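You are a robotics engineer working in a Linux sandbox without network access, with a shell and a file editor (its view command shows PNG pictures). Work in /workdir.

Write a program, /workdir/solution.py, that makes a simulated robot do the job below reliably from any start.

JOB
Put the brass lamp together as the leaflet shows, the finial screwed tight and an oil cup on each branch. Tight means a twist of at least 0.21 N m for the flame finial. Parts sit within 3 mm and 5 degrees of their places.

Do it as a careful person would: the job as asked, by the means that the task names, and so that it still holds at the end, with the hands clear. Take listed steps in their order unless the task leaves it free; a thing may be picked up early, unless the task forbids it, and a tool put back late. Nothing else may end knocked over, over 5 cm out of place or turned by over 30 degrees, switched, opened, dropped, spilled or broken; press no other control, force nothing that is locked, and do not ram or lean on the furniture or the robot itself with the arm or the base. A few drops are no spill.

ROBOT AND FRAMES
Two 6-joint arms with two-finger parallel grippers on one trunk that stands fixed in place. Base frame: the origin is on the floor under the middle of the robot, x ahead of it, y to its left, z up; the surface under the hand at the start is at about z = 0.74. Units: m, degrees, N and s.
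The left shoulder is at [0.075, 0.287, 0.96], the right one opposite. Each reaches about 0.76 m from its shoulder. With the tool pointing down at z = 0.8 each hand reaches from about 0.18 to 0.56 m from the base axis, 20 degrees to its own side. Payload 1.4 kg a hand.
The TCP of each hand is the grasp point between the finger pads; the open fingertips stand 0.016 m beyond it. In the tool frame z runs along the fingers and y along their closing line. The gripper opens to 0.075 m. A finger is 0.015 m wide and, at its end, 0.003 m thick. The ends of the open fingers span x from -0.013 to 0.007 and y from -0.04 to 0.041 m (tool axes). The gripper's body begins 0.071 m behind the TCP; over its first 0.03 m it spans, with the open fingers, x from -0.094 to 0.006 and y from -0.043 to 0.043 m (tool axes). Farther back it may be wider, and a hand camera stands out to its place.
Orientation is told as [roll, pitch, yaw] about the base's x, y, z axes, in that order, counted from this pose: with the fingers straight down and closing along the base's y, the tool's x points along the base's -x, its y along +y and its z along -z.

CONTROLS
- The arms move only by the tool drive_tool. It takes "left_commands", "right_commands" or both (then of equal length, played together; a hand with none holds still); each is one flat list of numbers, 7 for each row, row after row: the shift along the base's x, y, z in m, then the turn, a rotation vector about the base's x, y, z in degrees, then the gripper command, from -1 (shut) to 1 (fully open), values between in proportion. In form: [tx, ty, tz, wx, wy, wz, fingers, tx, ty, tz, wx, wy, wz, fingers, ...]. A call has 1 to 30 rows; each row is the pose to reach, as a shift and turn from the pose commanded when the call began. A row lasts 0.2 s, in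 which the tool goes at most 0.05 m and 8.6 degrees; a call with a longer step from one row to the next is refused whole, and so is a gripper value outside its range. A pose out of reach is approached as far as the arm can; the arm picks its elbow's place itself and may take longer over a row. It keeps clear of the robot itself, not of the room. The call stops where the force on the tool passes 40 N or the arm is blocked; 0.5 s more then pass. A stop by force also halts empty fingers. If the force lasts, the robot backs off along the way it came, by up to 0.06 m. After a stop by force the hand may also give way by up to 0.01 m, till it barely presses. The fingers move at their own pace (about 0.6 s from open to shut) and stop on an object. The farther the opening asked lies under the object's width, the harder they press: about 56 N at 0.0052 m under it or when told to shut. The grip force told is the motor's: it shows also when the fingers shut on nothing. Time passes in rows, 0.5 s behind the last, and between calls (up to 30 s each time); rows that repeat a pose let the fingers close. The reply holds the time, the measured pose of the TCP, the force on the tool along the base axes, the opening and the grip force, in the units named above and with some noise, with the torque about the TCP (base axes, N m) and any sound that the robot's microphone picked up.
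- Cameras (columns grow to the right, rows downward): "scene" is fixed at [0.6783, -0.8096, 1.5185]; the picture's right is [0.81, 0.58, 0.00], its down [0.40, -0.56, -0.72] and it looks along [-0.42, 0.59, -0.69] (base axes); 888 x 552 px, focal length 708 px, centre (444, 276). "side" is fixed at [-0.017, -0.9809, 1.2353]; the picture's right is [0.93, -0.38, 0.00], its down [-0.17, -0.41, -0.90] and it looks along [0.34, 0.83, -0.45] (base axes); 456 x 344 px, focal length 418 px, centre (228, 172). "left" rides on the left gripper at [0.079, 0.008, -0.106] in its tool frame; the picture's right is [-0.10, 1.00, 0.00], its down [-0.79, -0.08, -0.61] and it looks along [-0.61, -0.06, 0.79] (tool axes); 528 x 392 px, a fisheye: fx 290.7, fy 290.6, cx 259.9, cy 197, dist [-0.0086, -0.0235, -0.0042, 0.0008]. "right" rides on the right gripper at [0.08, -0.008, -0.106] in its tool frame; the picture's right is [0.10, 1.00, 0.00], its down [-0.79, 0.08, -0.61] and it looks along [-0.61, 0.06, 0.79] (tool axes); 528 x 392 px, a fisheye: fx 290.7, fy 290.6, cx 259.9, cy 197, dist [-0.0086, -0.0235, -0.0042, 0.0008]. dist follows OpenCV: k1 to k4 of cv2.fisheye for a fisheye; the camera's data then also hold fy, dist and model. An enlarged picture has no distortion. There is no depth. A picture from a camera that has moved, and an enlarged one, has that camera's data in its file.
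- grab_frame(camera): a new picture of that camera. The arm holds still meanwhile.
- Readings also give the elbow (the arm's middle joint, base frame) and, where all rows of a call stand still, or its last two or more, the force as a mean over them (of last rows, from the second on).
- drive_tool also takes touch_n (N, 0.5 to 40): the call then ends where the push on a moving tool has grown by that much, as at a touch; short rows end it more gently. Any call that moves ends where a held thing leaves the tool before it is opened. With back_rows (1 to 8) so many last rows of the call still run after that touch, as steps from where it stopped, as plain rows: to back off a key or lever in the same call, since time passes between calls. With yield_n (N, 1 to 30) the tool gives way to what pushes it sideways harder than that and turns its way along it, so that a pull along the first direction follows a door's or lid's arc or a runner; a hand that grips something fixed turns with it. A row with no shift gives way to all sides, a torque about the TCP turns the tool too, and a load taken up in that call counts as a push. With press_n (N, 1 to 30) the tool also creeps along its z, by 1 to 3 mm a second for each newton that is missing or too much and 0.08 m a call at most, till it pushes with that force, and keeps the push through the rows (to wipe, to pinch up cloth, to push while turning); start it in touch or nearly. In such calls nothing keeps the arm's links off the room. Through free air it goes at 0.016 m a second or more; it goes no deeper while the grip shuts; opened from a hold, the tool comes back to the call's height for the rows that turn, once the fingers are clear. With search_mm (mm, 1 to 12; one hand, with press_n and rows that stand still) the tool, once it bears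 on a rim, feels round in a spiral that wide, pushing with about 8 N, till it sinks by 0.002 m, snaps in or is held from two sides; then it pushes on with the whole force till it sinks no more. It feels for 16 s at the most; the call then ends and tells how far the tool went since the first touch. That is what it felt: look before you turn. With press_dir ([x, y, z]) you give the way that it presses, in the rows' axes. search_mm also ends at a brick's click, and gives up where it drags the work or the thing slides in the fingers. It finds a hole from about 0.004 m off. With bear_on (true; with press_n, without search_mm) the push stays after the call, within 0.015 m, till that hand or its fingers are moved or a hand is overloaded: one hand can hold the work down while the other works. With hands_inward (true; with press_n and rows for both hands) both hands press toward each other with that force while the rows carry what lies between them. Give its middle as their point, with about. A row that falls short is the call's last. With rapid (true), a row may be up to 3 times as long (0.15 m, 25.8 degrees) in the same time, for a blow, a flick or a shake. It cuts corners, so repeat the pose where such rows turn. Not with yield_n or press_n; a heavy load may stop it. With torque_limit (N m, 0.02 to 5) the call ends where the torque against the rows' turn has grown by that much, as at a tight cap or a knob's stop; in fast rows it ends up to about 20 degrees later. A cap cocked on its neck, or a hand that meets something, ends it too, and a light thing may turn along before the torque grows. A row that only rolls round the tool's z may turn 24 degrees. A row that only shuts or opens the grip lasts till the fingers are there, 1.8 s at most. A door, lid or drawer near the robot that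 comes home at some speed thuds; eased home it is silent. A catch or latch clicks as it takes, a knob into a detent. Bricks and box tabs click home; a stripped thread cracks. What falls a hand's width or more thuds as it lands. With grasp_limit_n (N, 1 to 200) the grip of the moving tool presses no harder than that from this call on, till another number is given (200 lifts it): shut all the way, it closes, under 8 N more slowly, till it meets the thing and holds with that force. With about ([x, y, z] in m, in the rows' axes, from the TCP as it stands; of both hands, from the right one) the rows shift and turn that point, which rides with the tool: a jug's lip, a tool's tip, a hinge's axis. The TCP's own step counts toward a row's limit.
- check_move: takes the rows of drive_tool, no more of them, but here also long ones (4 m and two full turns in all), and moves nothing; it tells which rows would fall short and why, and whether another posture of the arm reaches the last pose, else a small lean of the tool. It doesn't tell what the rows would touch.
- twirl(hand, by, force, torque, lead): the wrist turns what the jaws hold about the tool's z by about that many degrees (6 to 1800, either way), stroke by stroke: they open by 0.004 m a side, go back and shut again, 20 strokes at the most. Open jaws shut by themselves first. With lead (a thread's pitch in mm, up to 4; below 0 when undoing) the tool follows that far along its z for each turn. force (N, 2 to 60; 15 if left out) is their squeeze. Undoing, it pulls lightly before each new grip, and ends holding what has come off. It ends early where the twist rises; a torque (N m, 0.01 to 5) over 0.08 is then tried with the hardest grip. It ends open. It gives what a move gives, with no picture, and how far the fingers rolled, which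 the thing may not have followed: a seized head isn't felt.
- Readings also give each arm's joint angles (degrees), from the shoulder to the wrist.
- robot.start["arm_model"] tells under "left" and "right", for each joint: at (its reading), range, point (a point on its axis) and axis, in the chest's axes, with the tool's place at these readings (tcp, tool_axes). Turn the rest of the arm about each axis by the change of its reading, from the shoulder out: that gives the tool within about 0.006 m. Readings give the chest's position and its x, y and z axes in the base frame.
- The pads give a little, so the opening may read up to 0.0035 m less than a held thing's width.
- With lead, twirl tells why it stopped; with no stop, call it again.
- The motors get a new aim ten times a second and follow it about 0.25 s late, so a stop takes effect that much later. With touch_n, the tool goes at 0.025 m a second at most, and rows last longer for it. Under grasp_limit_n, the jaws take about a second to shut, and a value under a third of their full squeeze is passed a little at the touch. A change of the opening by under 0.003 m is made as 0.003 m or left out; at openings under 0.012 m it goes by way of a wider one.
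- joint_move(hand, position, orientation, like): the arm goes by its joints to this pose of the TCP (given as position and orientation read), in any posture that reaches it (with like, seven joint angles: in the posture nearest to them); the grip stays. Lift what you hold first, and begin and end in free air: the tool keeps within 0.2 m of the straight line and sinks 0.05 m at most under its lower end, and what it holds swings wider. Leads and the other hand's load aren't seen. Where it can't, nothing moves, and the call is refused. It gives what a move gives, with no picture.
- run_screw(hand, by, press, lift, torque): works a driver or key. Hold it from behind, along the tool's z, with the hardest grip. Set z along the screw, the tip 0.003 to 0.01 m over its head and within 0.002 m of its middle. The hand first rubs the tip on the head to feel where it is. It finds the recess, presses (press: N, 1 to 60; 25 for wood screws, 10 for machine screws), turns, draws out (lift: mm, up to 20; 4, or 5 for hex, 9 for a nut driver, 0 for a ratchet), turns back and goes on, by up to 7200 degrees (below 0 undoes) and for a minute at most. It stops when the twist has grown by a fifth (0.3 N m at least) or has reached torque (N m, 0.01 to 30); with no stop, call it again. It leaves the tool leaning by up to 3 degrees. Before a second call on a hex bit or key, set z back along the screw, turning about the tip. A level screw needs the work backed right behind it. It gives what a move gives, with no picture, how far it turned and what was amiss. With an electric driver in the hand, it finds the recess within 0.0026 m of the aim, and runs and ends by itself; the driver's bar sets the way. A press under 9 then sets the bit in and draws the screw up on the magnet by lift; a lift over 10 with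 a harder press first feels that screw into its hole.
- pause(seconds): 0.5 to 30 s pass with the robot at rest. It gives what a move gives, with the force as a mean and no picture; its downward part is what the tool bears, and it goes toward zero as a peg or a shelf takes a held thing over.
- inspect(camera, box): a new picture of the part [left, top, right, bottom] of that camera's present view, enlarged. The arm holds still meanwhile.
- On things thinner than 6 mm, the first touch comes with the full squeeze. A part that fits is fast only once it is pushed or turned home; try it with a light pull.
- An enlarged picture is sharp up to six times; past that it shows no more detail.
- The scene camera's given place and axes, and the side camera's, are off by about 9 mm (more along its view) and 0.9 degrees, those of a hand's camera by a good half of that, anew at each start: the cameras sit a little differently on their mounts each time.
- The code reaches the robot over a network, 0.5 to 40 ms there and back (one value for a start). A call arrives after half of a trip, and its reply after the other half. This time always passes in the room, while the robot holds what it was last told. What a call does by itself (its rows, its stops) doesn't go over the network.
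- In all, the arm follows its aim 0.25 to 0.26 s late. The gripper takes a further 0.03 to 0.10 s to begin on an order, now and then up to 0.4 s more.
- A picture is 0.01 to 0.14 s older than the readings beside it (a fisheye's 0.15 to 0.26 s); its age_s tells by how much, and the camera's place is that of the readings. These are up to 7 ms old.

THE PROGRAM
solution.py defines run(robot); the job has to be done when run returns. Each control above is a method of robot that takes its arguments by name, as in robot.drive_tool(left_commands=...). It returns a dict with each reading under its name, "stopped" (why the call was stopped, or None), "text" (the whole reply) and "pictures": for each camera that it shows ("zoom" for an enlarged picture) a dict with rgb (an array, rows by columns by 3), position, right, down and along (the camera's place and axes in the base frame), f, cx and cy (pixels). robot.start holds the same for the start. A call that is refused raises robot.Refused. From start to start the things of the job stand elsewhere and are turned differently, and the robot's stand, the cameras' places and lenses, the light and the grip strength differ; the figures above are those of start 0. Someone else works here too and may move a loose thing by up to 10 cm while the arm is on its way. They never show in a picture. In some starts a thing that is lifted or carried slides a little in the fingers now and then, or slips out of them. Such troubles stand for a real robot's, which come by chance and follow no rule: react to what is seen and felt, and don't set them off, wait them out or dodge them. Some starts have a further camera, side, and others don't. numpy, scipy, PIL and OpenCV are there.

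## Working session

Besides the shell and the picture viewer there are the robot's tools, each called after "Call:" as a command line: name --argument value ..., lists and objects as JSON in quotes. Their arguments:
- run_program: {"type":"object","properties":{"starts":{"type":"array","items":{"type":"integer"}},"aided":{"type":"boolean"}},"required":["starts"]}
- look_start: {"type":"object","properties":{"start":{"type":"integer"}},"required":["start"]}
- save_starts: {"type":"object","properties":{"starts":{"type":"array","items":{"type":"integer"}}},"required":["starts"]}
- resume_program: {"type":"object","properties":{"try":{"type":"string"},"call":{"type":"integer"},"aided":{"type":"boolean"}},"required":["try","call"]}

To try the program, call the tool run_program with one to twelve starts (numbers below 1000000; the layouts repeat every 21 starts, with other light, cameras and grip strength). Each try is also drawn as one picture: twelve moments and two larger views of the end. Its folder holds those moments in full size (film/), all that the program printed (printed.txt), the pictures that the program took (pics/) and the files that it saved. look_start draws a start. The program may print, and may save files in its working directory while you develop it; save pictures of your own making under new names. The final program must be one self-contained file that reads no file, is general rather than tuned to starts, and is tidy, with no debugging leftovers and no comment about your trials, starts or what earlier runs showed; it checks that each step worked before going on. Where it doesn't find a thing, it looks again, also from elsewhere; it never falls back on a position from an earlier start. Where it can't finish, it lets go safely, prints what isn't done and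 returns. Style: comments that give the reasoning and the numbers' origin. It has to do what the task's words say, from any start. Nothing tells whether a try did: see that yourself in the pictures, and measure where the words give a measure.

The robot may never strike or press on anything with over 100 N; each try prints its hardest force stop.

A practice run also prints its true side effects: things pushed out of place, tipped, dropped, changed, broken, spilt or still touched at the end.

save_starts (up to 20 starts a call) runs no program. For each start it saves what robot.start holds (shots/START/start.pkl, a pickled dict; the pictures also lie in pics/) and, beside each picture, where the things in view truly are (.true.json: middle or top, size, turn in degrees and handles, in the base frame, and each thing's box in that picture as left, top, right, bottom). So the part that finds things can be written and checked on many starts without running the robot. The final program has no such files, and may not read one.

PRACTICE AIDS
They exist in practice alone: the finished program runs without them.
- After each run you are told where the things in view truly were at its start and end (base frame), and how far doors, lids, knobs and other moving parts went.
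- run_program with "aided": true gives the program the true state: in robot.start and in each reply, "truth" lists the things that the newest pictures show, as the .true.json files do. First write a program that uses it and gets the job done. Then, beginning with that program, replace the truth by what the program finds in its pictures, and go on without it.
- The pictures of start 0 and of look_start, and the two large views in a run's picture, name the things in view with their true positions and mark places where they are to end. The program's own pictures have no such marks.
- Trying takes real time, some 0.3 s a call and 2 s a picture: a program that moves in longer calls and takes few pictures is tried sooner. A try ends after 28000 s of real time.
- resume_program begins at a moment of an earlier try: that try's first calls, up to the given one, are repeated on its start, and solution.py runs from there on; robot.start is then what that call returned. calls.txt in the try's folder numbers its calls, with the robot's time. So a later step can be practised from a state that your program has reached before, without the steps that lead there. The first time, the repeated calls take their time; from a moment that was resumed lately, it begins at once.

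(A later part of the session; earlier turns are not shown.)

```bash
cd /workdir/src; cat arm.py space.py
```

```text
from edges import *


# --- The arms ------------------------------------------------------------------------------------------------

def finger_balls():
    """Balls that fill one finger, as x, y, z, radius in m, with y counted from the middle of the shut jaws."""
    cuts = np.array(DIMS['finger'])[::-1]
    balls = []
    for z in (14.8, 12.5, 9.5, 6, 2, -3, -9, -16, -24, -33, -43, -53):
        front, back, gap, thick = (np.interp(z, cuts[:, 0], cuts[:, k]) for k in range(1, 5))
        r = thick / 2
        count = int((front - back - 2 * r) / max(3, 1.6 * r)) + 2
        balls += [(x, gap + r, z, r) for x in np.linspace(front - r, back + r, count)]
    return np.array(balls) / 1000


FINGER_BALLS = finger_balls()
# The rails and the motor of the gripper, then the camera on its stalk; the task gives the outer measures.
PALM_BALLS = np.array([(x, y, -72, 15) for x in (-81, -56, -31, -6) for y in (-35, -12, 12, 35)]
                      + [(-44, 0, z, 36) for z in (-108, -138, -168)] + [(-82, 0, -105, 20)]
                      + [(x, 0, -117, 10) for x in (0, 16, 32, 48, 64)] + [(85, 0, -115, 20)]) / 1000
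TIPS = np.tile(FINGER_BALLS[:, 2] > -0.03, 2)
SHUT_BALLS = np.vstack([FINGER_BALLS, FINGER_BALLS * [1, -1, 1, 1], PALM_BALLS])
JAW = np.r_[np.repeat([0.5, -0.5], len(FINGER_BALLS)), np.zeros(len(PALM_BALLS))]


def hand_balls(T, width):
    """Centres and radii of the gripper's balls at given poses and openings: the two fingers first."""
    return apply(T, SHUT_BALLS[:, :3]) + (np.asarray(width)[..., None] * JAW)[..., None] * T[..., None, :3, 1], SHUT_BALLS[:, 3]


def link_balls(side, q):
    """Centres and radii of balls round the links, sized from pictures of the robot."""
    _, points, axes = forward(side, q)
    _, shoulder, elbow, knuckle, wrist, _ = np.moveaxis(points, -2, 0)
    balls = [(wrist, 0.042), (wrist - 0.065 * axes[..., 4, :], 0.046), (knuckle, 0.052), (elbow, 0.058)]
    balls += [(elbow + (knuckle - elbow) * t, 0.05) for t in (0.2, 0.4, 0.6, 0.8)]
    balls += [(shoulder + (elbow - shoulder) * t, r) for t, r in ((0, 0.055), (0.27, 0.044), (0.52, 0.042), (0.77, 0.042))]
    return np.stack([c for c, _ in balls], -2), np.array([r for _, r in balls])


def between(poses, shift, degrees):
    """The way from the first pose through the others, in steps of at most that shift (m) and turn."""
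    rows = []
    for here, ahead in zip(poses, poses[1:]):
        step = difference(ahead, here)
        count = int(max(norm(step[:3]) / shift, np.degrees(norm(step[3:])) / degrees)) + 1
        rows += [nudged(here, step * k / count) for k in range(1, count + 1)]
    return rows


class Arm:
    """One arm: its motion, and its true tool pose T as the filter's correction of the reading."""
    # Doubts of the joints' zeros, of the gripper's seat on the wrist, and of the sag and play that change as
    # the arm moves. The task puts the whole at some millimetres and 2 to 6 degrees.
    ZEROS, SEAT, PLAY = np.radians(0.8), doubt(0.004, 3), doubt(0.001, 0.25)
    # Degrees by which each link is measured to trail its aim. In the first joint, which no weight holds to one
    # side, part of that is backlash: the readings do not show it, though it is 2.5 mm at the tool.
    FRICTION, BACKLASH = np.array([0.27, 0.23, 0.23, 0.22, 0.16, 0.15]), 0.15
    SAG = np.array([0.5, 1.3, 1.3, 2.5, 1.5, 0.8])      # the most that a part's weight bends each joint

    def __init__(self, bench, side):
        self.bench, self.side = bench, side
        self.index, self.errors = bench.belief.enrol(self, 18), np.zeros(18)
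        self.loose = slice(self.index.stop - 6, self.index.stop)
        blocks = np.eye(6) * self.ZEROS ** 2, self.SEAT, self.PLAY
        bench.belief.cov[self.index, self.index] = sum(np.kron(np.diag(k), C) for k, C in zip(np.eye(3), blocks))
        self.read = self.command = read_pose(bench.robot.start, side)
        self.swivel = inverse(side, self.read)[0][0]
        self.note(bench.robot.start)
        self.opening, self.sag = self.width, np.zeros(6)
        self.held = self.pad = self.span = None
        self.lens = View(bench.robot.start['pictures'][side])
        self.camera = Frame(bench.belief, self.lens.read, doubt(0.0045, 0.3), self)

    def basis(self, q):
        """How each of the errors moves the tool at these joint angles."""
        T, points, axes = forward(self.side, q)
        return np.hstack([np.vstack([np.cross(axes, T[:3, 3] - points).T, axes.T]),
                          np.kron(np.eye(2), T[:3, :3]), np.eye(6)])

    def nudge(self, x):
        self.errors = self.errors + x
        self.T = nudged(self.read, self.slopes @ self.errors)

    def motion(self, at):
        J = np.zeros((6, len(self.bench.belief.cov)))
        J[:, self.index] = lever(at - self.T[:3, 3]) @ self.slopes
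        return J

    def loosen(self, cov):
        self.bench.belief.cov[self.loose, self.loose] += cov

    def note(self, reply):
        """Take in a reading. What was learned of the sag and play fades over about 0.1 m or 30 degrees."""
        self.width, self.force = reply[self.side + '_grip_width'], np.array(reply[self.side + '_contact_force'])
        self.twist = reply[self.side + '_ft_torque'][2]
        self.q = inverse(self.side, read_pose(reply, self.side))[0]
        self.q[0] = self.swivel = np.clip(self.swivel, self.q[0] - self.BACKLASH, self.q[0] + self.BACKLASH)
        before, self.read = self.read, forward(self.side, self.q)[0]
        self.slopes = self.basis(self.q)
        moved = difference(self.read, before)
        moved = norm(moved[:3]) / 0.1 + norm(moved[3:]) / 0.5
        kept = np.exp(-moved)
        self.bench.belief.cov[self.loose] *= kept
        self.bench.belief.cov[:, self.loose] *= kept
        backlash = self.slopes[:, 0] * np.radians(self.BACKLASH) * (min(moved / 0.01, 1) * 0.3 + 0.5 * (1 - kept))
        self.loosen((1 - kept ** 2) * self.PLAY + np.outer(backlash, backlash))
        self.nudge(np.r_[np.zeros(12), (kept - 1) * self.errors[12:]])

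    def reach(self, T):
        """Joint angles and room left for true tool poses, taking the arm's error to be as it is here."""
        return inverse(self.side, T @ inv(self.T) @ self.read)

    def posed(self, q):
        return forward(self.side, q)[0] @ inv(self.read) @ self.T

    def aim(self, T):
        """The reading at which the tool truly has the pose T."""
        return nudged(T, -self.basis(self.reach(T)[0]) @ self.errors)

    def balls(self, q=None, width=None):
        """Centres and radii of the balls of the hand and the links, now or at given joint angles."""
        hand = hand_balls(self.T if q is None else self.posed(q), self.width if width is None else width)
        links = link_balls(self.side, self.q if q is None else q)
        return np.concatenate([hand[0], links[0]], -2), np.r_[hand[1], links[1]]

    def send(self, rows, **options):
        """One call of the drive, through the poses."""
        bench, steps = self.bench, np.array([difference(T, self.command) for T in rows])
        grip = np.full(len(rows), np.clip(self.opening / 0.0375 - 1, -1, 1))
        order = {self.side + '_commands': np.column_stack([steps[:, :3], np.degrees(steps[:, 3:]), grip]).ravel().tolist()}
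        # A row that falls short would move the commanded pose without a word, so the robot is asked first.
        if np.abs(steps).max() > 0.005 and any('short' in key for key in bench.call('check_move', **order)):
            log('SHORT', bench.robot.last['text'], len(rows), self.q, inverse(self.side, rows[-1]))  # DEV
            raise Trouble(f'the {self.side} arm would fall short')
        reply = bench.call('drive_tool', **order, **options)
        for arm in bench.arms:
            arm.note(reply)
        self.command = forward(self.side, self.q - self.sag)[0] if reply['stopped'] else rows[-1]
        if reply['stopped']:
            raise Trouble(f'the {self.side} arm was stopped: {reply["stopped"]}')

    def play(self, poses, **options):
        """Command the poses in turn, in rows that keep within 0.05 m and 8.6 degrees, and come to rest:
        the arm trails by 0.25 s, and a picture may be as much older than its readings."""
        rows = between([self.command, *poses], 0.045, 7.5)
        rows += rows[-1:] * 2
        while rows:
            turns = [norm(difference(T, self.command)[3:]) for T in rows[:30]]
            count = np.argmax(np.append(turns, np.inf) > 2.5)
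            self.send(rows[:count], **options)
            rows = rows[count:]
        for _ in range(2):
            behind = difference(self.read, self.command)
            if norm(behind[:3]) < 0.018 and norm(behind[3:]) < 0.1:
                return
            log('astray', self.side, behind * 1000, self.force, self.q)  # DEV
            self.send([self.command] * 5)
        raise Trouble(f'the {self.side} arm is held up')

    def steer(self, q, free=True):
        """Go through the postures, each joint aimed ahead by its friction and above by its sag.

        The sag is learned only in free air; in touch, what the tool falls short by tells the push."""
        way = np.clip(np.diff(q, axis=0, prepend=[self.q]) / 0.15, -1, 1)
        aims = q - self.sag + self.FRICTION * way
        for swivel in q[:, 0]:
            self.swivel = np.clip(self.swivel, swivel - self.BACKLASH, swivel + self.BACKLASH)
        self.play(forward(self.side, aims)[0])
        if free:
            behind = self.q - aims[-1]
            trust = (0.8 if len(q) > 4 else 0.4) * (np.abs(way[-1]) == 1)
            self.sag += trust * (behind + self.FRICTION * way[-1] - self.sag)
            self.sag = np.clip(np.clip(self.sag, behind - 2 * self.FRICTION, behind + 2 * self.FRICTION), -self.SAG, self.SAG)

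    def follow(self, poses, pace=0.015, free=True):
        """Go straight from one true pose to the next, at most pace (m) in a row."""
        q, room = inverse(self.side, np.array(between([self.read, *map(self.aim, poses)], pace, 330 * pace)))
        if room.min() < min(-1, room[0]):
            raise Trouble(f'a pose is out of the {self.side} arm\'s reach')
        self.steer(q, free)

    def settle(self, T, within, tries=4):
        """Go to a pose close by, and again if the tool is not within so many m of it."""
        for _ in range(tries):
            error = difference(T, self.T)
            if norm(error[:3]) < within and norm(error[3:]) < 0.008 + within * 4:
                return
            self.follow([T])
            log('      settle', difference(T, self.T) * 1000, self.sag * 10)  # DEV

    def holds(self):
        """Whether the fingers still stand about as far apart as when they took the thing."""
        return self.held is not None and self.width > 0.6 * self.span

    def relax(self):
        """Stop pushing: aim the arm at where it is."""
        self.steer(self.q[None], free=False)

    def grip(self, opening, force=None):
        """Set the opening; with a force, shut on a thing."""
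        self.opening = opening
        self.play([self.command], **({'grasp_limit_n': force} if force else {}))
from arm import *


# --- Keeping clear -------------------------------------------------------------------------------------------

TRUNK = np.array([[-0.2, -0.42, 0.0], [0.125, 0.42, 0.89]])     # corners of the plate that carries the arms
CLEAR = 0.015       # m kept round the hand on free moves: several times the error of a fast move


class Space:
    """Everything that one arm has to keep clear of, as it stands now."""

    def __init__(self, bench, arm, ignore=(), other=True):
        self.arm = arm
        things = [t for t in bench.things if t not in ignore and t is not arm.held]
        self.tree = cKDTree(np.vstack([bench.clutter] + [t.skin() for t in things]), balanced_tree=False, compact_nodes=False)
        self.other = bench.other(arm).balls() if other else None

    def clearance(self, q, width, load=None, floor=0.0):
        """Least free distance for each posture. Bulky parts of the arm count 5 mm larger than the fingertips.

        load: points of a held thing, in tool axes. floor: how much lower the table counts."""
        centres, radii = self.arm.balls(q, width)
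        radii = radii + 0.005 * np.r_[~TIPS, np.ones(len(radii) - len(TIPS))]
        if load is not None:
            centres = np.concatenate([apply(self.arm.posed(q), load), centres], -2)
            radii = np.r_[np.zeros(len(load)), radii]
        small = radii < 0.02
        gap = centres[..., 2] - TABLE + floor - radii
        for mine, far in ((small, 0.035), (~small, 0.09)):
            apart = self.tree.query(centres[..., mine, :], distance_upper_bound=far)[0]
            gap[..., mine] = np.minimum(gap[..., mine], apart - radii[mine])
        gap = gap.min(-1)
        # check_move shows that the robot keeps about 0.04 m from its plate and 0.015 m from its upper arm.
        ends, sizes = centres[..., :-4, :], radii[:-4]
        outside = np.maximum(np.maximum(TRUNK[0] - ends, ends - TRUNK[1]), 0)
        gap = np.minimum(gap, (norm(outside) - sizes).min(-1) - 0.034)
        hand = np.r_[:len(radii) - 40:5, len(radii) - 40:len(radii) - 12]
        upper = norm(centres[..., hand, None, :] - centres[..., None, -4:, :])
        gap = np.minimum(gap, (upper - radii[hand, None] - radii[-4:]).min((-1, -2)) - 0.01)
        if self.other is not None:
            mine, theirs = radii > 0.004, self.other[1] > 0.004
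            apart = norm(centres[..., mine, None, :] - self.other[0][theirs])
            gap = np.minimum(gap, (apart - radii[mine, None] - self.other[1][theirs]).min((-1, -2)) - 0.01)
        return gap

    def route(self, goal, width):
        """Joint angles along a free way to the goal: direct, or by way of one or two drawn postures."""
        arm, start = self.arm, self.arm.q
        load = arm.held.load() if arm.held else None
        ends = self.clearance(np.array([start, goal]), width, load)
        tips = arm.posed(np.array([start, goal]))[:, :3, 3]

        def leg(a, b):
            return a + np.linspace(0, 1, int(np.abs((b - a) * [1, 1, 1, 0.6, 0.5, 0.4]).max() / 2) + 2)[1:, None] * (b - a)

        def free(a, b):
            # Near an end that is itself tight, the way need only widen with the distance from it.
            for q in (leg(a, b)[3::4], leg(a, b)):
                if len(q):
                    away = norm(arm.posed(q)[:, None, :3, 3] - tips)
                    need = np.minimum((ends - 0.002 + 0.15 * away).min(1), CLEAR)
                    if (self.clearance(q, width, load) < need).any():
                        return False
            return True

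        if free(start, goal):
            return leg(start, goal)
        draw = np.random.default_rng(0)
        for scatter in (8, 16, 28, 45):
            vias = start + draw.uniform(0, 1, (70, 1)) * (goal - start) + draw.normal(0, scatter, (70, 6))
            vias = np.clip(vias - [0, 0.7 * scatter, 0, 0, 0, 0], Q_LOW + 8, Q_HIGH - 8)
            vias = vias[(arm.reach(arm.posed(vias))[1] > 5) & (self.clearance(vias, width, load) > 1.5 * CLEAR)]
            vias = vias[np.argsort(norm(vias - start) + norm(vias - goal))]
            outward, inward = [], []
            for via in vias[:25]:
                out, back = free(start, via), free(via, goal)
                if out and back:
                    return np.vstack([leg(start, via), leg(via, goal)])
                outward, inward = outward + [via] * out, inward + [via] * back
            for a in outward[:4]:
                for b in inward[:4]:
                    if free(a, b):
                        return np.vstack([leg(start, a), leg(a, b), leg(b, goal)])
        raise Trouble(f'no free way for the {arm.side} arm')

    def way_out(self, T, width, length=0.05):
        """The straight way off a tight place that gains room soonest: its end, and the least room on it."""
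        back = -T[:3, 2]
        ways = unit([back, back + 0.4 * UP, back + UP, back + 3 * UP, UP, back * [1, 1, 0]]
                    + [back + 0.4 * sign * T[:3, 0] for sign in (1, -1)])
        steps = length * np.array([0.06, 0.12, 0.2, 0.3, 0.45, 0.7, 1.0])
        poses = shifted(T, ways[:, None] * steps[:, None])
        q, room = self.arm.reach(poses)
        gap = np.where(room > 0, self.clearance(q, width, floor=0.003), -1)
        best = np.argmax(4 * gap.min(1) + np.minimum(gap, CLEAR).mean(1))
        return poses[best, -1], gap[best].min()


def travel(bench, arm, T, pace=0.04):
    """Take the arm to a true pose along a free way."""
    goal, room = inverse(arm.side, arm.aim(T))
    if room < 0:
        raise Trouble(f'a pose is out of the {arm.side} arm\'s reach')
    q = Space(bench, arm).route(goal, arm.width)
    poses, last, rows = forward(arm.side, q)[0], arm.read, []
    for k in range(len(q) - 1):
        step = difference(poses[k + 1], last)
        # Short rows near both ends, where things are close and the arm would cut corners.
        near = min(norm(poses[k, :3, 3] - end[:3, 3]) for end in (arm.read, poses[-1]))
        if max(norm(step[:3]), norm(step[3:]) / 3.2) > min(pace, 0.015 + near / 2):
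            rows, last = rows + [k], poses[k]
    arm.steer(q[rows + [-1]])


def withdraw(bench, arm):
    """Draw the hand straight back out of wherever it is."""
    arm.follow([Space(bench, arm).way_out(arm.T, arm.width)[0]], 0.01, free=False)
```

```bash
cd /workdir/src; cat bench.py grips.py plan.py
```

```text
from space import *


# --- The parts, the cameras, and looking at the one with the other -------------------------------------------

# How each kind can rest on the table: the upward direction in its own axes and the height of its origin (mm).
UPRIGHT = ((0, 0, 1), 0)
RESTS = {kind: [UPRIGHT] for kind in ('foot', 'dish', 'stout', 'ring', 'slim', 'bowl', 'bead', 'cup')}
RESTS['branch'] = [((0.06, 1, 0), 6.6), ((0.06, -1, 0), 6.6), ((-0.36, 0, 0.93), 17), ((0.06, 0, 1), 17)]
RESTS['finial'] = [((0.22, 0.954, -0.2), 14.8), ((-0.22, 0.954, -0.2), 14.8)]
PUT_WAYS = {'branch': 3, 'finial': 1}    # how many of these are steady enough to put a part down in
LYING, TEETER = ('branch', 'finial'), doubt(0.0007, 2)      # these rest less surely than on a flat foot
ROUND = ('foot', 'dish', 'stout', 'slim', 'bead')     # these look alike however they are turned
SYMMETRY = {'ring': 90, 'bowl': 72, 'cup': 72}        # and these after so many degrees
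# How a part may come to lie after a fall, worked out from its shape.
FALLEN = {'dish': [((0, 0, -1), 20)], 'bowl': [((0, 0, -1), 26)], 'ring': [((0, 0, -1), 18), ((1, 0, 0), 29)],
          'stout': [((1, 0, 0), 19.4), ((0.9, 0, 0.45), 9.5), ((0.9, 0, -0.45), 27.4)], 'slim': [((1, 0, 0), 13.2)],
          'bead': [((1, 0, 0), 14.9)], 'cup': [((0, 0, -1), 28), ((0.95, 0, 0.31), 12)], 'finial': [UPRIGHT, ((0, 0.98, -0.2), 13)]}
FIXTURES = ('leaflet', 'block')


def laid(kind, rest, R, place):
    """Poses of a part at rest in one of its ways, turned by R, with its middle over a place on the table."""
    up, height = unit(rest[0]), rest[1] / 1000
    R = R @ rot(unit(np.cross(up, UP) + [1e-9, 0, 0]) * np.radians(angle(up, UP)))
    return pose(R, (place - R @ SHAPE[kind].centre) * [1, 1, 0] + [0, 0, TABLE + height])


def resting(shift, degrees):
    """Doubt of a thing that lies on a level face: free to slide and to turn, but not to rise or lean."""
    return doubt([shift, shift, 0.0002], [0.15, 0.15, degrees])


class Thing:
    """A part of the lamp: loose on the table, held by an arm, or fitted to another part."""

    def __init__(self, bench, kind, T, cov):
        self.kind, self.shape = kind, SHAPE[kind]
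        self.fitted, self.seen, self.lost = False, False, True
        self.failures, self.place = [], None
        self.frame = Frame(bench.belief, T, cov)
        self.shapes = [self.shape, SHAPE['rod']] if kind == 'foot' else [self.shape]

    @property
    def T(self):
        return self.frame.T

    @property
    def centre(self):
        return apply(self.T, self.shape.centre)

    def skin(self):
        return apply(self.T, np.vstack([shape.skin() for shape in self.shapes]))

    def failed(self, arm, grips):
        """A cost for the grips that are like one that has failed with this arm."""
        cost = np.zeros(len(grips))
        for who, G in self.failures:
            apart = norm(grips[:, :3, :3].reshape(-1, 9) - G[:3, :3].ravel()) + norm(grips[:, :3, 3] - G[:3, 3]) / 0.03
            cost += (who is arm) * 1.2 * np.exp(-apart / 0.6)
        return cost

    def load(self):
        """A thinned-out skin, in the axes of the hand that holds the thing."""
        points = self.shape.skin()
        return apply(self.frame.local, points[::len(points) // 80 + 1])


class Bench:
    """The robot, and all that it knows of the table."""

    def __init__(self, robot):
        self.robot, self.belief = robot, Belief()
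        self.things, self.clutter = [], np.zeros((0, 3))
        self.arms = [Arm(self, side) for side in SIDES]
        # The side camera is left out: it is not always there, and too far off to tell small parts apart.
        self.lenses = {name: View(robot.start['pictures'][name]) for name in ('scene', *SIDES)}
        T = self.lenses['scene'].read       # the task: off by about 9 mm, more along the view, and 0.9 degrees
        self.cameras = {'scene': Frame(self.belief, T, doubt([0.008, 0.008, 0.016], 0.8, T[:3, :3]))}
        self.cameras.update({arm.side: arm.camera for arm in self.arms})
        self.aimed = self.tight = self.checked = False      # the steps of the job that add no part

    def other(self, arm):
        return self.arms[arm is self.arms[0]]

    def fitted(self, kind):
        return [thing for thing in self.things if thing.kind == kind and thing.fitted]

    def loose(self, kind):
        return [thing for thing in self.things if thing.kind == kind and not thing.fitted]

    def lost(self):
        return [thing for thing in self.things if thing.lost and thing.kind not in FIXTURES]

    def call(self, control, **arguments):
        try:
            return getattr(self.robot, control)(**arguments)
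        except self.robot.Refused as refusal:
            raise Trouble(f'{control} was refused: {refusal}') from refusal

    def snap(self, name, at=None, radius=0.0):
        """A camera's whole picture, or an enlarged one of a ball round a point; None if that is out of sight."""
        view = None
        if at is None:
            view = View(self.call('grab_frame', camera=name)['pictures'][name])
        else:
            lens, P = self.lenses[name], apply(inv(self.cameras[name].T), at)
            middle, half = lens.project(P), max(radius / norm(P) * lens.f, lens.h / 12)
            if angle(P, UP) < 56 and (middle > 8).all() and (middle < [lens.w - 8, lens.h - 8]).all():
                low, high = np.maximum(middle - half, 0), np.minimum(middle + half, [lens.w, lens.h])
                box = [int(v) for v in (*low, *high)]
                view = View(self.call('inspect', camera=name, box=box)['pictures']['zoom'])
        if view:
            view.camera, view.name = self.cameras[name], name
        return view

    def screen(self, camera, but=None, fingers=True, arms=None, margin=0.0005):
        """A test of which points the arms, and the parts but one, hide from a camera."""
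        solids = [(shape, inv(t.T), margin) for t in self.things if t is not but and not t.lost for shape in t.shapes]
        balls = [np.zeros((0, 4))]
        for arm in self.arms if arms is None else arms:
            centres, radii = arm.balls()
            own = camera is arm.camera
            if fingers:
                solids += [(SHAPE[name], inv(arm.T @ pose(p=[0, sign * arm.width / 2, 0])), margin + 0.001 * (not own))
                           for name, sign in (('finger', 1), ('thumb', -1))]
            solids.append((SHAPE['palm'], inv(arm.T), 0.0))
            if not own:
                balls.append(np.column_stack([centres, radii])[len(TIPS) + 16:])
        balls = np.vstack(balls)

        def hidden(eye, X):
            ray, C = X - eye, balls[:, :3] - eye
            t = np.clip(ray @ C.T / (ray * ray).sum(1)[:, None], 0, 1)
            out = (norm(ray[:, None] * t[..., None] - C) < balls[:, 3]).any(1)
            for shape, back, grown in solids:
                if not out.all():
                    out[~out] = shape.hides(apply(back, eye), apply(back, X[~out]), grown)
            return out
        hidden.solids = [([k for k in SHAPE if SHAPE[k] is s][0], b, m) for s, b, m in solids]  # DEV
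        return hidden

    def trace(self, view, thing, shape=None):
        """The thing's edges in a picture, as believed now."""
        cov = self.belief.spread(thing.frame, view.camera, thing.T[:3, 3])
        return Trace(view, view.camera.T, shape or thing.shape, thing.T, cov, self.screen(view.camera, thing))

    def accept(self, trace, frame):
        self.belief.learn(frame, trace.view.camera, trace.T, trace.A, trace.b)

    def measure(self, view, thing, shape=None, need=0.6):
        """Fit the thing in a picture and learn from it. True if it is there, False if not, None if hidden."""
        trace = self.trace(view, thing, shape) if view else None
        if not trace or not trace.draw() or trace.share < 0.2:
            return None
        holder = thing.frame.parent if thing.frame.parent in self.arms else None
        before, best = self.belief.cov, None
        # The filter may be too sure: a part can slide or swing in the fingers. The wider the doubt that
        # a match needs, the better it has to be.
        for shift, degrees, toll in ((0, 0, 0), (0.002, 2, 0.08), (0.006, 8, 0.16), (0.006, 18, 0.18))[:3 + bool(holder)]:
            self.belief.cov, starts = before.copy(), []
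            if shift:
                thing.frame.loosen(doubt(shift, degrees) if holder else resting(shift / 2, degrees * (thing.kind not in ROUND)))
                for arm in self.arms:
                    arm.loosen(doubt(shift / 2, shift * 110))
                if holder:
                    swings = [(1, 2)] + [(0, 1.2), (2, 1.2)] * (degrees > 10)
                    starts = [about(apply(holder.T, holder.pad), turn(holder.T[:3, axis], sign * k * degrees)) @ thing.T
                              for axis, k in swings for sign in (1, -1)]
            trace = self.trace(view, thing, shape).search(starts)
            show(trace, (thing.kind if shape is not SHAPE['tip'] else 'tip') + '+' * bool(shift), need + toll)  # DEV
            if trace.worth - toll > (best[0] if best else need):
                best = trace.worth - toll, trace, self.belief.cov
            if best and best[0] > 0.74:
                break
        self.belief.cov = best[2] if best else before
        if best:
            self.accept(best[1], thing.frame)
        return bool(best)

    def calibrate(self, arm):
        """Find the camera's true seat on the hand from the outlines of the fingers, at two openings."""
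        good = 0
        for opening in (0.03, 0.06):
            arm.grip(opening)
            for view in (self.snap(arm.side), self.snap(arm.side, apply(arm.T, [0, 0, -0.005]), 0.055)):
                cov = self.belief.spread(arm, arm.camera, arm.T[:3, 3])
                trace = Trace(view, arm.camera.T, jaws(arm.width), arm.T, cov, self.screen(arm.camera, fingers=False))
                ray = unit(arm.T[:3, 3] - arm.camera.T[:3, 3])
                trace = trace.search([] if good else [shifted(arm.T, ray * d) for d in (-0.008, 0.008)])
                show(trace, 'jaws', 0.7)  # DEV
                if trace.worth > 0.7:
                    self.accept(trace, arm)
                    good += 1
        return good >= 3
from bench import *


# --- Ways to hold each part ----------------------------------------------------------------------------------

def girdle(height, width, cost=0.0):
    """Pinches across a turned part at one height, from every side."""
    return [((0, 0, height), (np.cos(a), np.sin(a), 0), width, cost) for a in np.radians(np.arange(0, 180, 15))]


def askew(middle, across, thick, long):
    """Pinches up to 30 degrees off square, on a lying part that the arm can barely reach."""
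    return [(middle, tuple(turn([0, 1, 0], a) @ across), thick * np.cos(np.radians(a)) + long * abs(np.sin(np.radians(a))),
             1 + abs(a) / 30) for a in (-30, -15, 15, 30)]


# Each pinch: its middle (mm) and its direction in the part's axes, the width there (mm), and a cost that
# ranks a grip on flat faces or a tall cylinder before one on a lip or a tube.
PINCHES = {
    'dish': girdle(15.5, 24), 'bowl': girdle(21.5, 24), 'ring': girdle(9.5, 58), 'bead': girdle(7, 30),
    'stout': girdle(20, 38.7), 'slim': girdle(25, 26.4),
    'cup': [((1.7 * x, 1.7 * y, 27), (x, y, 0), 46.6, 0) for x, y, _ in circle(1, 0, 5)]
    + [((-18.6 * x, -18.6 * y, 23.5), tuple(unit([x, y, k])), 4 + 5 * k, 1.5 + k) for x, y, _ in circle(1, 0, 5) for k in (0.5, 1)],
    'finial': girdle(5.7, 26) + [((0, 0, 33), (0, 1, 0), 6, 0.3), ((0, 0, 32), (1, 0, 0), 31, 1.0)]
    + askew((0, 0, 5.7), (1, 0, 0), 26, 10),
    'branch': [((3.5, 0, 9), (0, 1, 0), 11.6, 0), ((20, 0, 26), (0, 1, 0), 10, 0.6), ((45, 0, 7.5), (0, 1, 0), 10, 0.8),
               ((0, 0, -8.5), (1, 0, 0), 11.8, 0.3), ((20, 0, 20), (0, 0, 1), 23.5, 0.8),
               ((44.5, 0, 7.3), (0, 0, 1), 11, 0.8), ((60, 0, 20.5), (1, 0, 0), 20, 1.0), ((60, 0, 20.5), (0, 1, 0), 20, 1.0)]
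    + askew((0, 0, -8.5), (1, 0, 0), 11.8, 15) + askew((60, 0, 20.5), (1, 0, 0), 20, 2) + askew((44.5, 0, 7.3), (0, 0, 1), 11, 12),
}
# Places on the pads to pinch with (mm, tool axes), and their cost: the deeper, the more room for error.
PADS = (((-2, 0, 4), 0.0), ((0, 0, 8), 0.1), ((0.5, 0, 10.3), 0.2), ((1, 0, 12), 0.4))
SPARE = 0.009       # m between each open finger and the part
COMING = pose(p=np.outer([0, 0.01], -UP))[:, None]      # the open hand at the part, and on its way there


class Grips:
    """All grips on one kind of part that keep the hand off the rest of it; T is the tool in the part's axes."""
    known = {}

    def __init__(self, kind):
        tree, found, tested = cKDTree(SHAPE[kind].skin()), [], {}
        for middle, across, width, cost in PINCHES[kind]:
            first = unit(np.cross(across, UP if abs(across[2]) < 0.9 else [1, 0, 0]))
            ahead = turn(across, np.arange(0, 360, 10)) @ first
            R = np.vstack([np.stack([np.cross(y, ahead), y + 0 * ahead, ahead], -1) for y in np.outer([1, -1], across)])
            for pad, more in PADS:
                T = pose(R, (middle - R @ pad) / 1000)
                case = middle, pad, None if kind in ROUND + ('ring',) else across     # round parts: one side will do
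                if case not in tested:
                    shut, wide = (tree.query(hand_balls(*hand)[0], distance_upper_bound=0.04)[0] - SHUT_BALLS[:, 3]
                                  for hand in ((T, width / 1000 + 0.0025), (T @ COMING, opened(width / 1000))))
                    tested[case] = ((shut[:, :len(TIPS)].min(1) > 0.0003) & (shut[:, len(TIPS):].min(1) > 0.004)
                                    & (wide.min((0, 2)) > 0.0025))
                found += [(G, width / 1000, cost + more, np.array(pad) / 1000) for G in T[tested[case]]]
        self.T, self.width, self.cost, self.pad = map(np.array, zip(*found))

    @classmethod
    def of(cls, kind):
        if kind not in cls.known:
            cls.known[kind] = cls(kind)
        return cls.known[kind]


def opened(width, spare=SPARE):
    return np.minimum(width + 2 * spare, 0.075)


def standoff(T, by):
    """The tool drawn back from a part on the table: half along its fingers, half upward."""
    return shifted(T, by * unit(UP - T[..., :3, 2]))


def strain(arm, T):
    """Cost of tool poses that come near the end of a joint or of the reach; infinite beyond."""
    q, room = arm.reach(T)
    folded = np.maximum(np.abs(q[..., 4] - 90) - 55, 0) / 15    # wrist nearly locked: it swings wide for little
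    return np.where(room > 1, 4 / np.maximum(room, 1) + folded, np.inf)


def crowding(gap, least):
    """Cost of a free distance: infinite under the least, and fading over the next centimetre."""
    return np.where(gap > least, 0.8 * np.exp(np.minimum(least - gap, 0) / 0.004), np.inf)
from grips import *


# --- Choosing arm, grip and seat -----------------------------------------------------------------------------

ORDER = ['dish', 'stout', 'ring', 'slim', *['branch'] * 4, 'bowl', 'bead', 'finial', *['cup'] * 4]     # the leaflet's
ROD = 0.219         # height of the rod's tip
# Height at which each part sits on the rod: the foot's neck, then the parts' own heights added up.
LEVELS = {'dish': 0.0405, 'stout': 0.0605, 'ring': 0.1005, 'slim': 0.1185, 'bowl': 0.1685, 'bead': 0.1945,
          'finial': 0.2085}
STACK = ['foot', *LEVELS]
PEGS = {'branch': 0.016, 'cup': 0.009}      # length of a branch's tenon, and of its pin
FAIR = 2.6      # a way that costs more is so tight or so stretched that a detour is worth looking for


def cheapest(bound, surcharge, limit=np.inf, most=2400):
    """The least bound + surcharge and its place, the slow surcharge being worked out only where it may matter."""
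    best, order = (limit, None), np.argsort(bound, axis=None)
    for start in range(0, min(order.size, most), 40):
        batch = order[start:start + 40]
        batch = batch[bound.flat[batch] < best[0] - 0.05]
        if not len(batch):
            break
        total = bound.flat[batch] + surcharge(*np.unravel_index(batch, bound.shape))
        if total.min() < best[0]:
            best = total.min(), np.unravel_index(batch[total.argmin()], bound.shape)
    return best


class Spots:
    """Poses on the table, to take a thing from or to put it down at."""

    def __init__(self, poses, extra=0.0):
        self.poses, self.extra, self.ignore = poses, extra, ()

    def bound(self, arm, T, pad):
        cost = strain(arm, T)
        near = np.isfinite(cost)
        centres, radii = hand_balls(T[near], 0.04)
        low = (centres[..., 2] - radii - 0.004 * (SHUT_BALLS[:, 2] < -0.03)).min(-1) - TABLE
        cost[near] += strain(arm, standoff(T[near], 0.04)) / 2 + np.where(low > 0.0008, 0, np.inf)
        return cost + self.extra

    def surcharge(self, space, T, pad, width):
        q = space.arm.reach(np.array([T, standoff(T, 0.02)]))[0]
        return crowding(space.clearance(q, opened(width), floor=0.005).min(0), 0.003)


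class Seats:
    """Poses on the lamp that a part may go to, straight down from depth above; each on its holder."""

    def __init__(self, kind, holders, places, ignore=()):
        self.kind, self.holders, self.places, self.ignore = kind, holders, np.array(places), ignore
        self.depth = PEGS[kind] if kind in PEGS else ROD - LEVELS[kind]

    @property
    def poses(self):
        return np.array([holder.T for holder in self.holders]) @ self.places

    def rest(self, holder, place):
        """How a part comes to rest at a place, and the doubt of that. A branch droops by its tenon's play."""
        droop = turn([0, 1, 0], 3.0 * (self.kind == 'branch'))
        yaw = 0 if self.kind in ROUND else 1.5 if self.kind == 'branch' else 4
        return holder.T @ place @ pose(droop), doubt([0.0005, 0.0005, 0.0015], [1, 1, yaw])

    def swing(self, T, pad):
        """Degrees by which the hand has to swing down round its pinch, lest the rod's tip meet the palm.

        The palm begins 0.056 m behind the pinch; from 66 degrees on, the rod passes in front of it."""
        over = TABLE + ROD + 0.006 - (T[..., 2, 3] + (T[..., 2, :3] * pad).sum(-1))
        need = np.minimum(np.degrees(np.arccos(0.056 / np.maximum(over, 0.056))), 66)
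        return np.maximum(need - np.degrees(np.arctan2(-T[..., 2, 0], -T[..., 2, 2])), 0) * (need > 0) * (self.kind in LEVELS)

    def bound(self, arm, T, pad):
        swing = self.swing(T, pad)
        top, low = shifted(T, (self.depth + 0.02) * UP), strain(arm, swung(T, pad, swing))
        # A part that is let go on the rod before it is down slides the rest of the way: possible, but rough.
        low = np.where(swing > 0, np.minimum(low, 3) + np.maximum(swing - 16, 0) / 20, low)
        return (strain(arm, top) + low) * 0.7

    def surcharge(self, space, T, pad, width):
        top, low = shifted(T, self.depth * UP), swung(T, pad, self.swing(T, pad))
        gap = space.clearance(space.arm.reach(np.array([top, low]))[0], opened(width, 0.003))
        slides = self.swing(T, pad) > 0
        return crowding(gap[0], 0.001) + np.minimum(crowding(gap[1], 0.001), np.where(slides, 2, np.inf))


def swung(T, pad, degrees):
    """The tool swung round the pinch, its camera's side going down."""
    R = turn([0, -1, 0], degrees)
    return T @ pose(R, pad - (R @ pad[..., None])[..., 0])


class Way:
    """The cheapest way to bring a thing from a pose on the table to one of the goal's poses."""

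    def __init__(self, bench, thing, goal, start=None, limit=np.inf, most=1200):
        self.cost, self.arm = limit, None
        grips, table = Grips.of(thing.kind), Spots(thing.T if start is None else start)
        for arm in bench.arms:
            picks = table.poses @ grips.T
            first = grips.cost + table.bound(arm, picks, None) + thing.failed(arm, grips.T)
            usable = np.flatnonzero(np.isfinite(first))
            T, pads, widths = goal.poses @ grips.T[usable, None], grips.pad[usable], grips.width[usable]
            bound = first[usable, None] + goal.bound(arm, T, pads[:, None])
            space = Space(bench, arm, [thing, *goal.ignore], other=False)
            order = np.argsort(bound.min(1, initial=np.inf))[:most]
            for batch in np.split(order, range(40, len(order), 40)):
                batch = batch[bound[batch].min(1, initial=np.inf) < self.cost - 0.05]
                if not len(batch):
                    break
                crowd = table.surcharge(space, picks[usable[batch]], None, widths[batch])
                cost, place = cheapest(bound[batch] + crowd[:, None], lambda i, j: goal.surcharge(
                    space, T[batch[i], j], pads[batch[i]], widths[batch[i]]), self.cost, 240)
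                if place:
                    self.cost, self.arm, self.grip, self.seat = cost, arm, usable[batch[place[0]]], place[1]


def best_seat(bench, arm, goal):
    """The goal's cheapest pose for what the arm holds, as it truly sits in the fingers."""
    T, space = goal.poses @ inv(arm.held.frame.local), Space(bench, arm, other=False)
    place = cheapest(goal.bound(arm, T, arm.pad), lambda j: goal.surcharge(space, T[j], arm.pad, arm.width))[1]
    if not place:
        raise Trouble(f'the {arm.held.kind} cannot be placed as it is held')
    return place[0]
```

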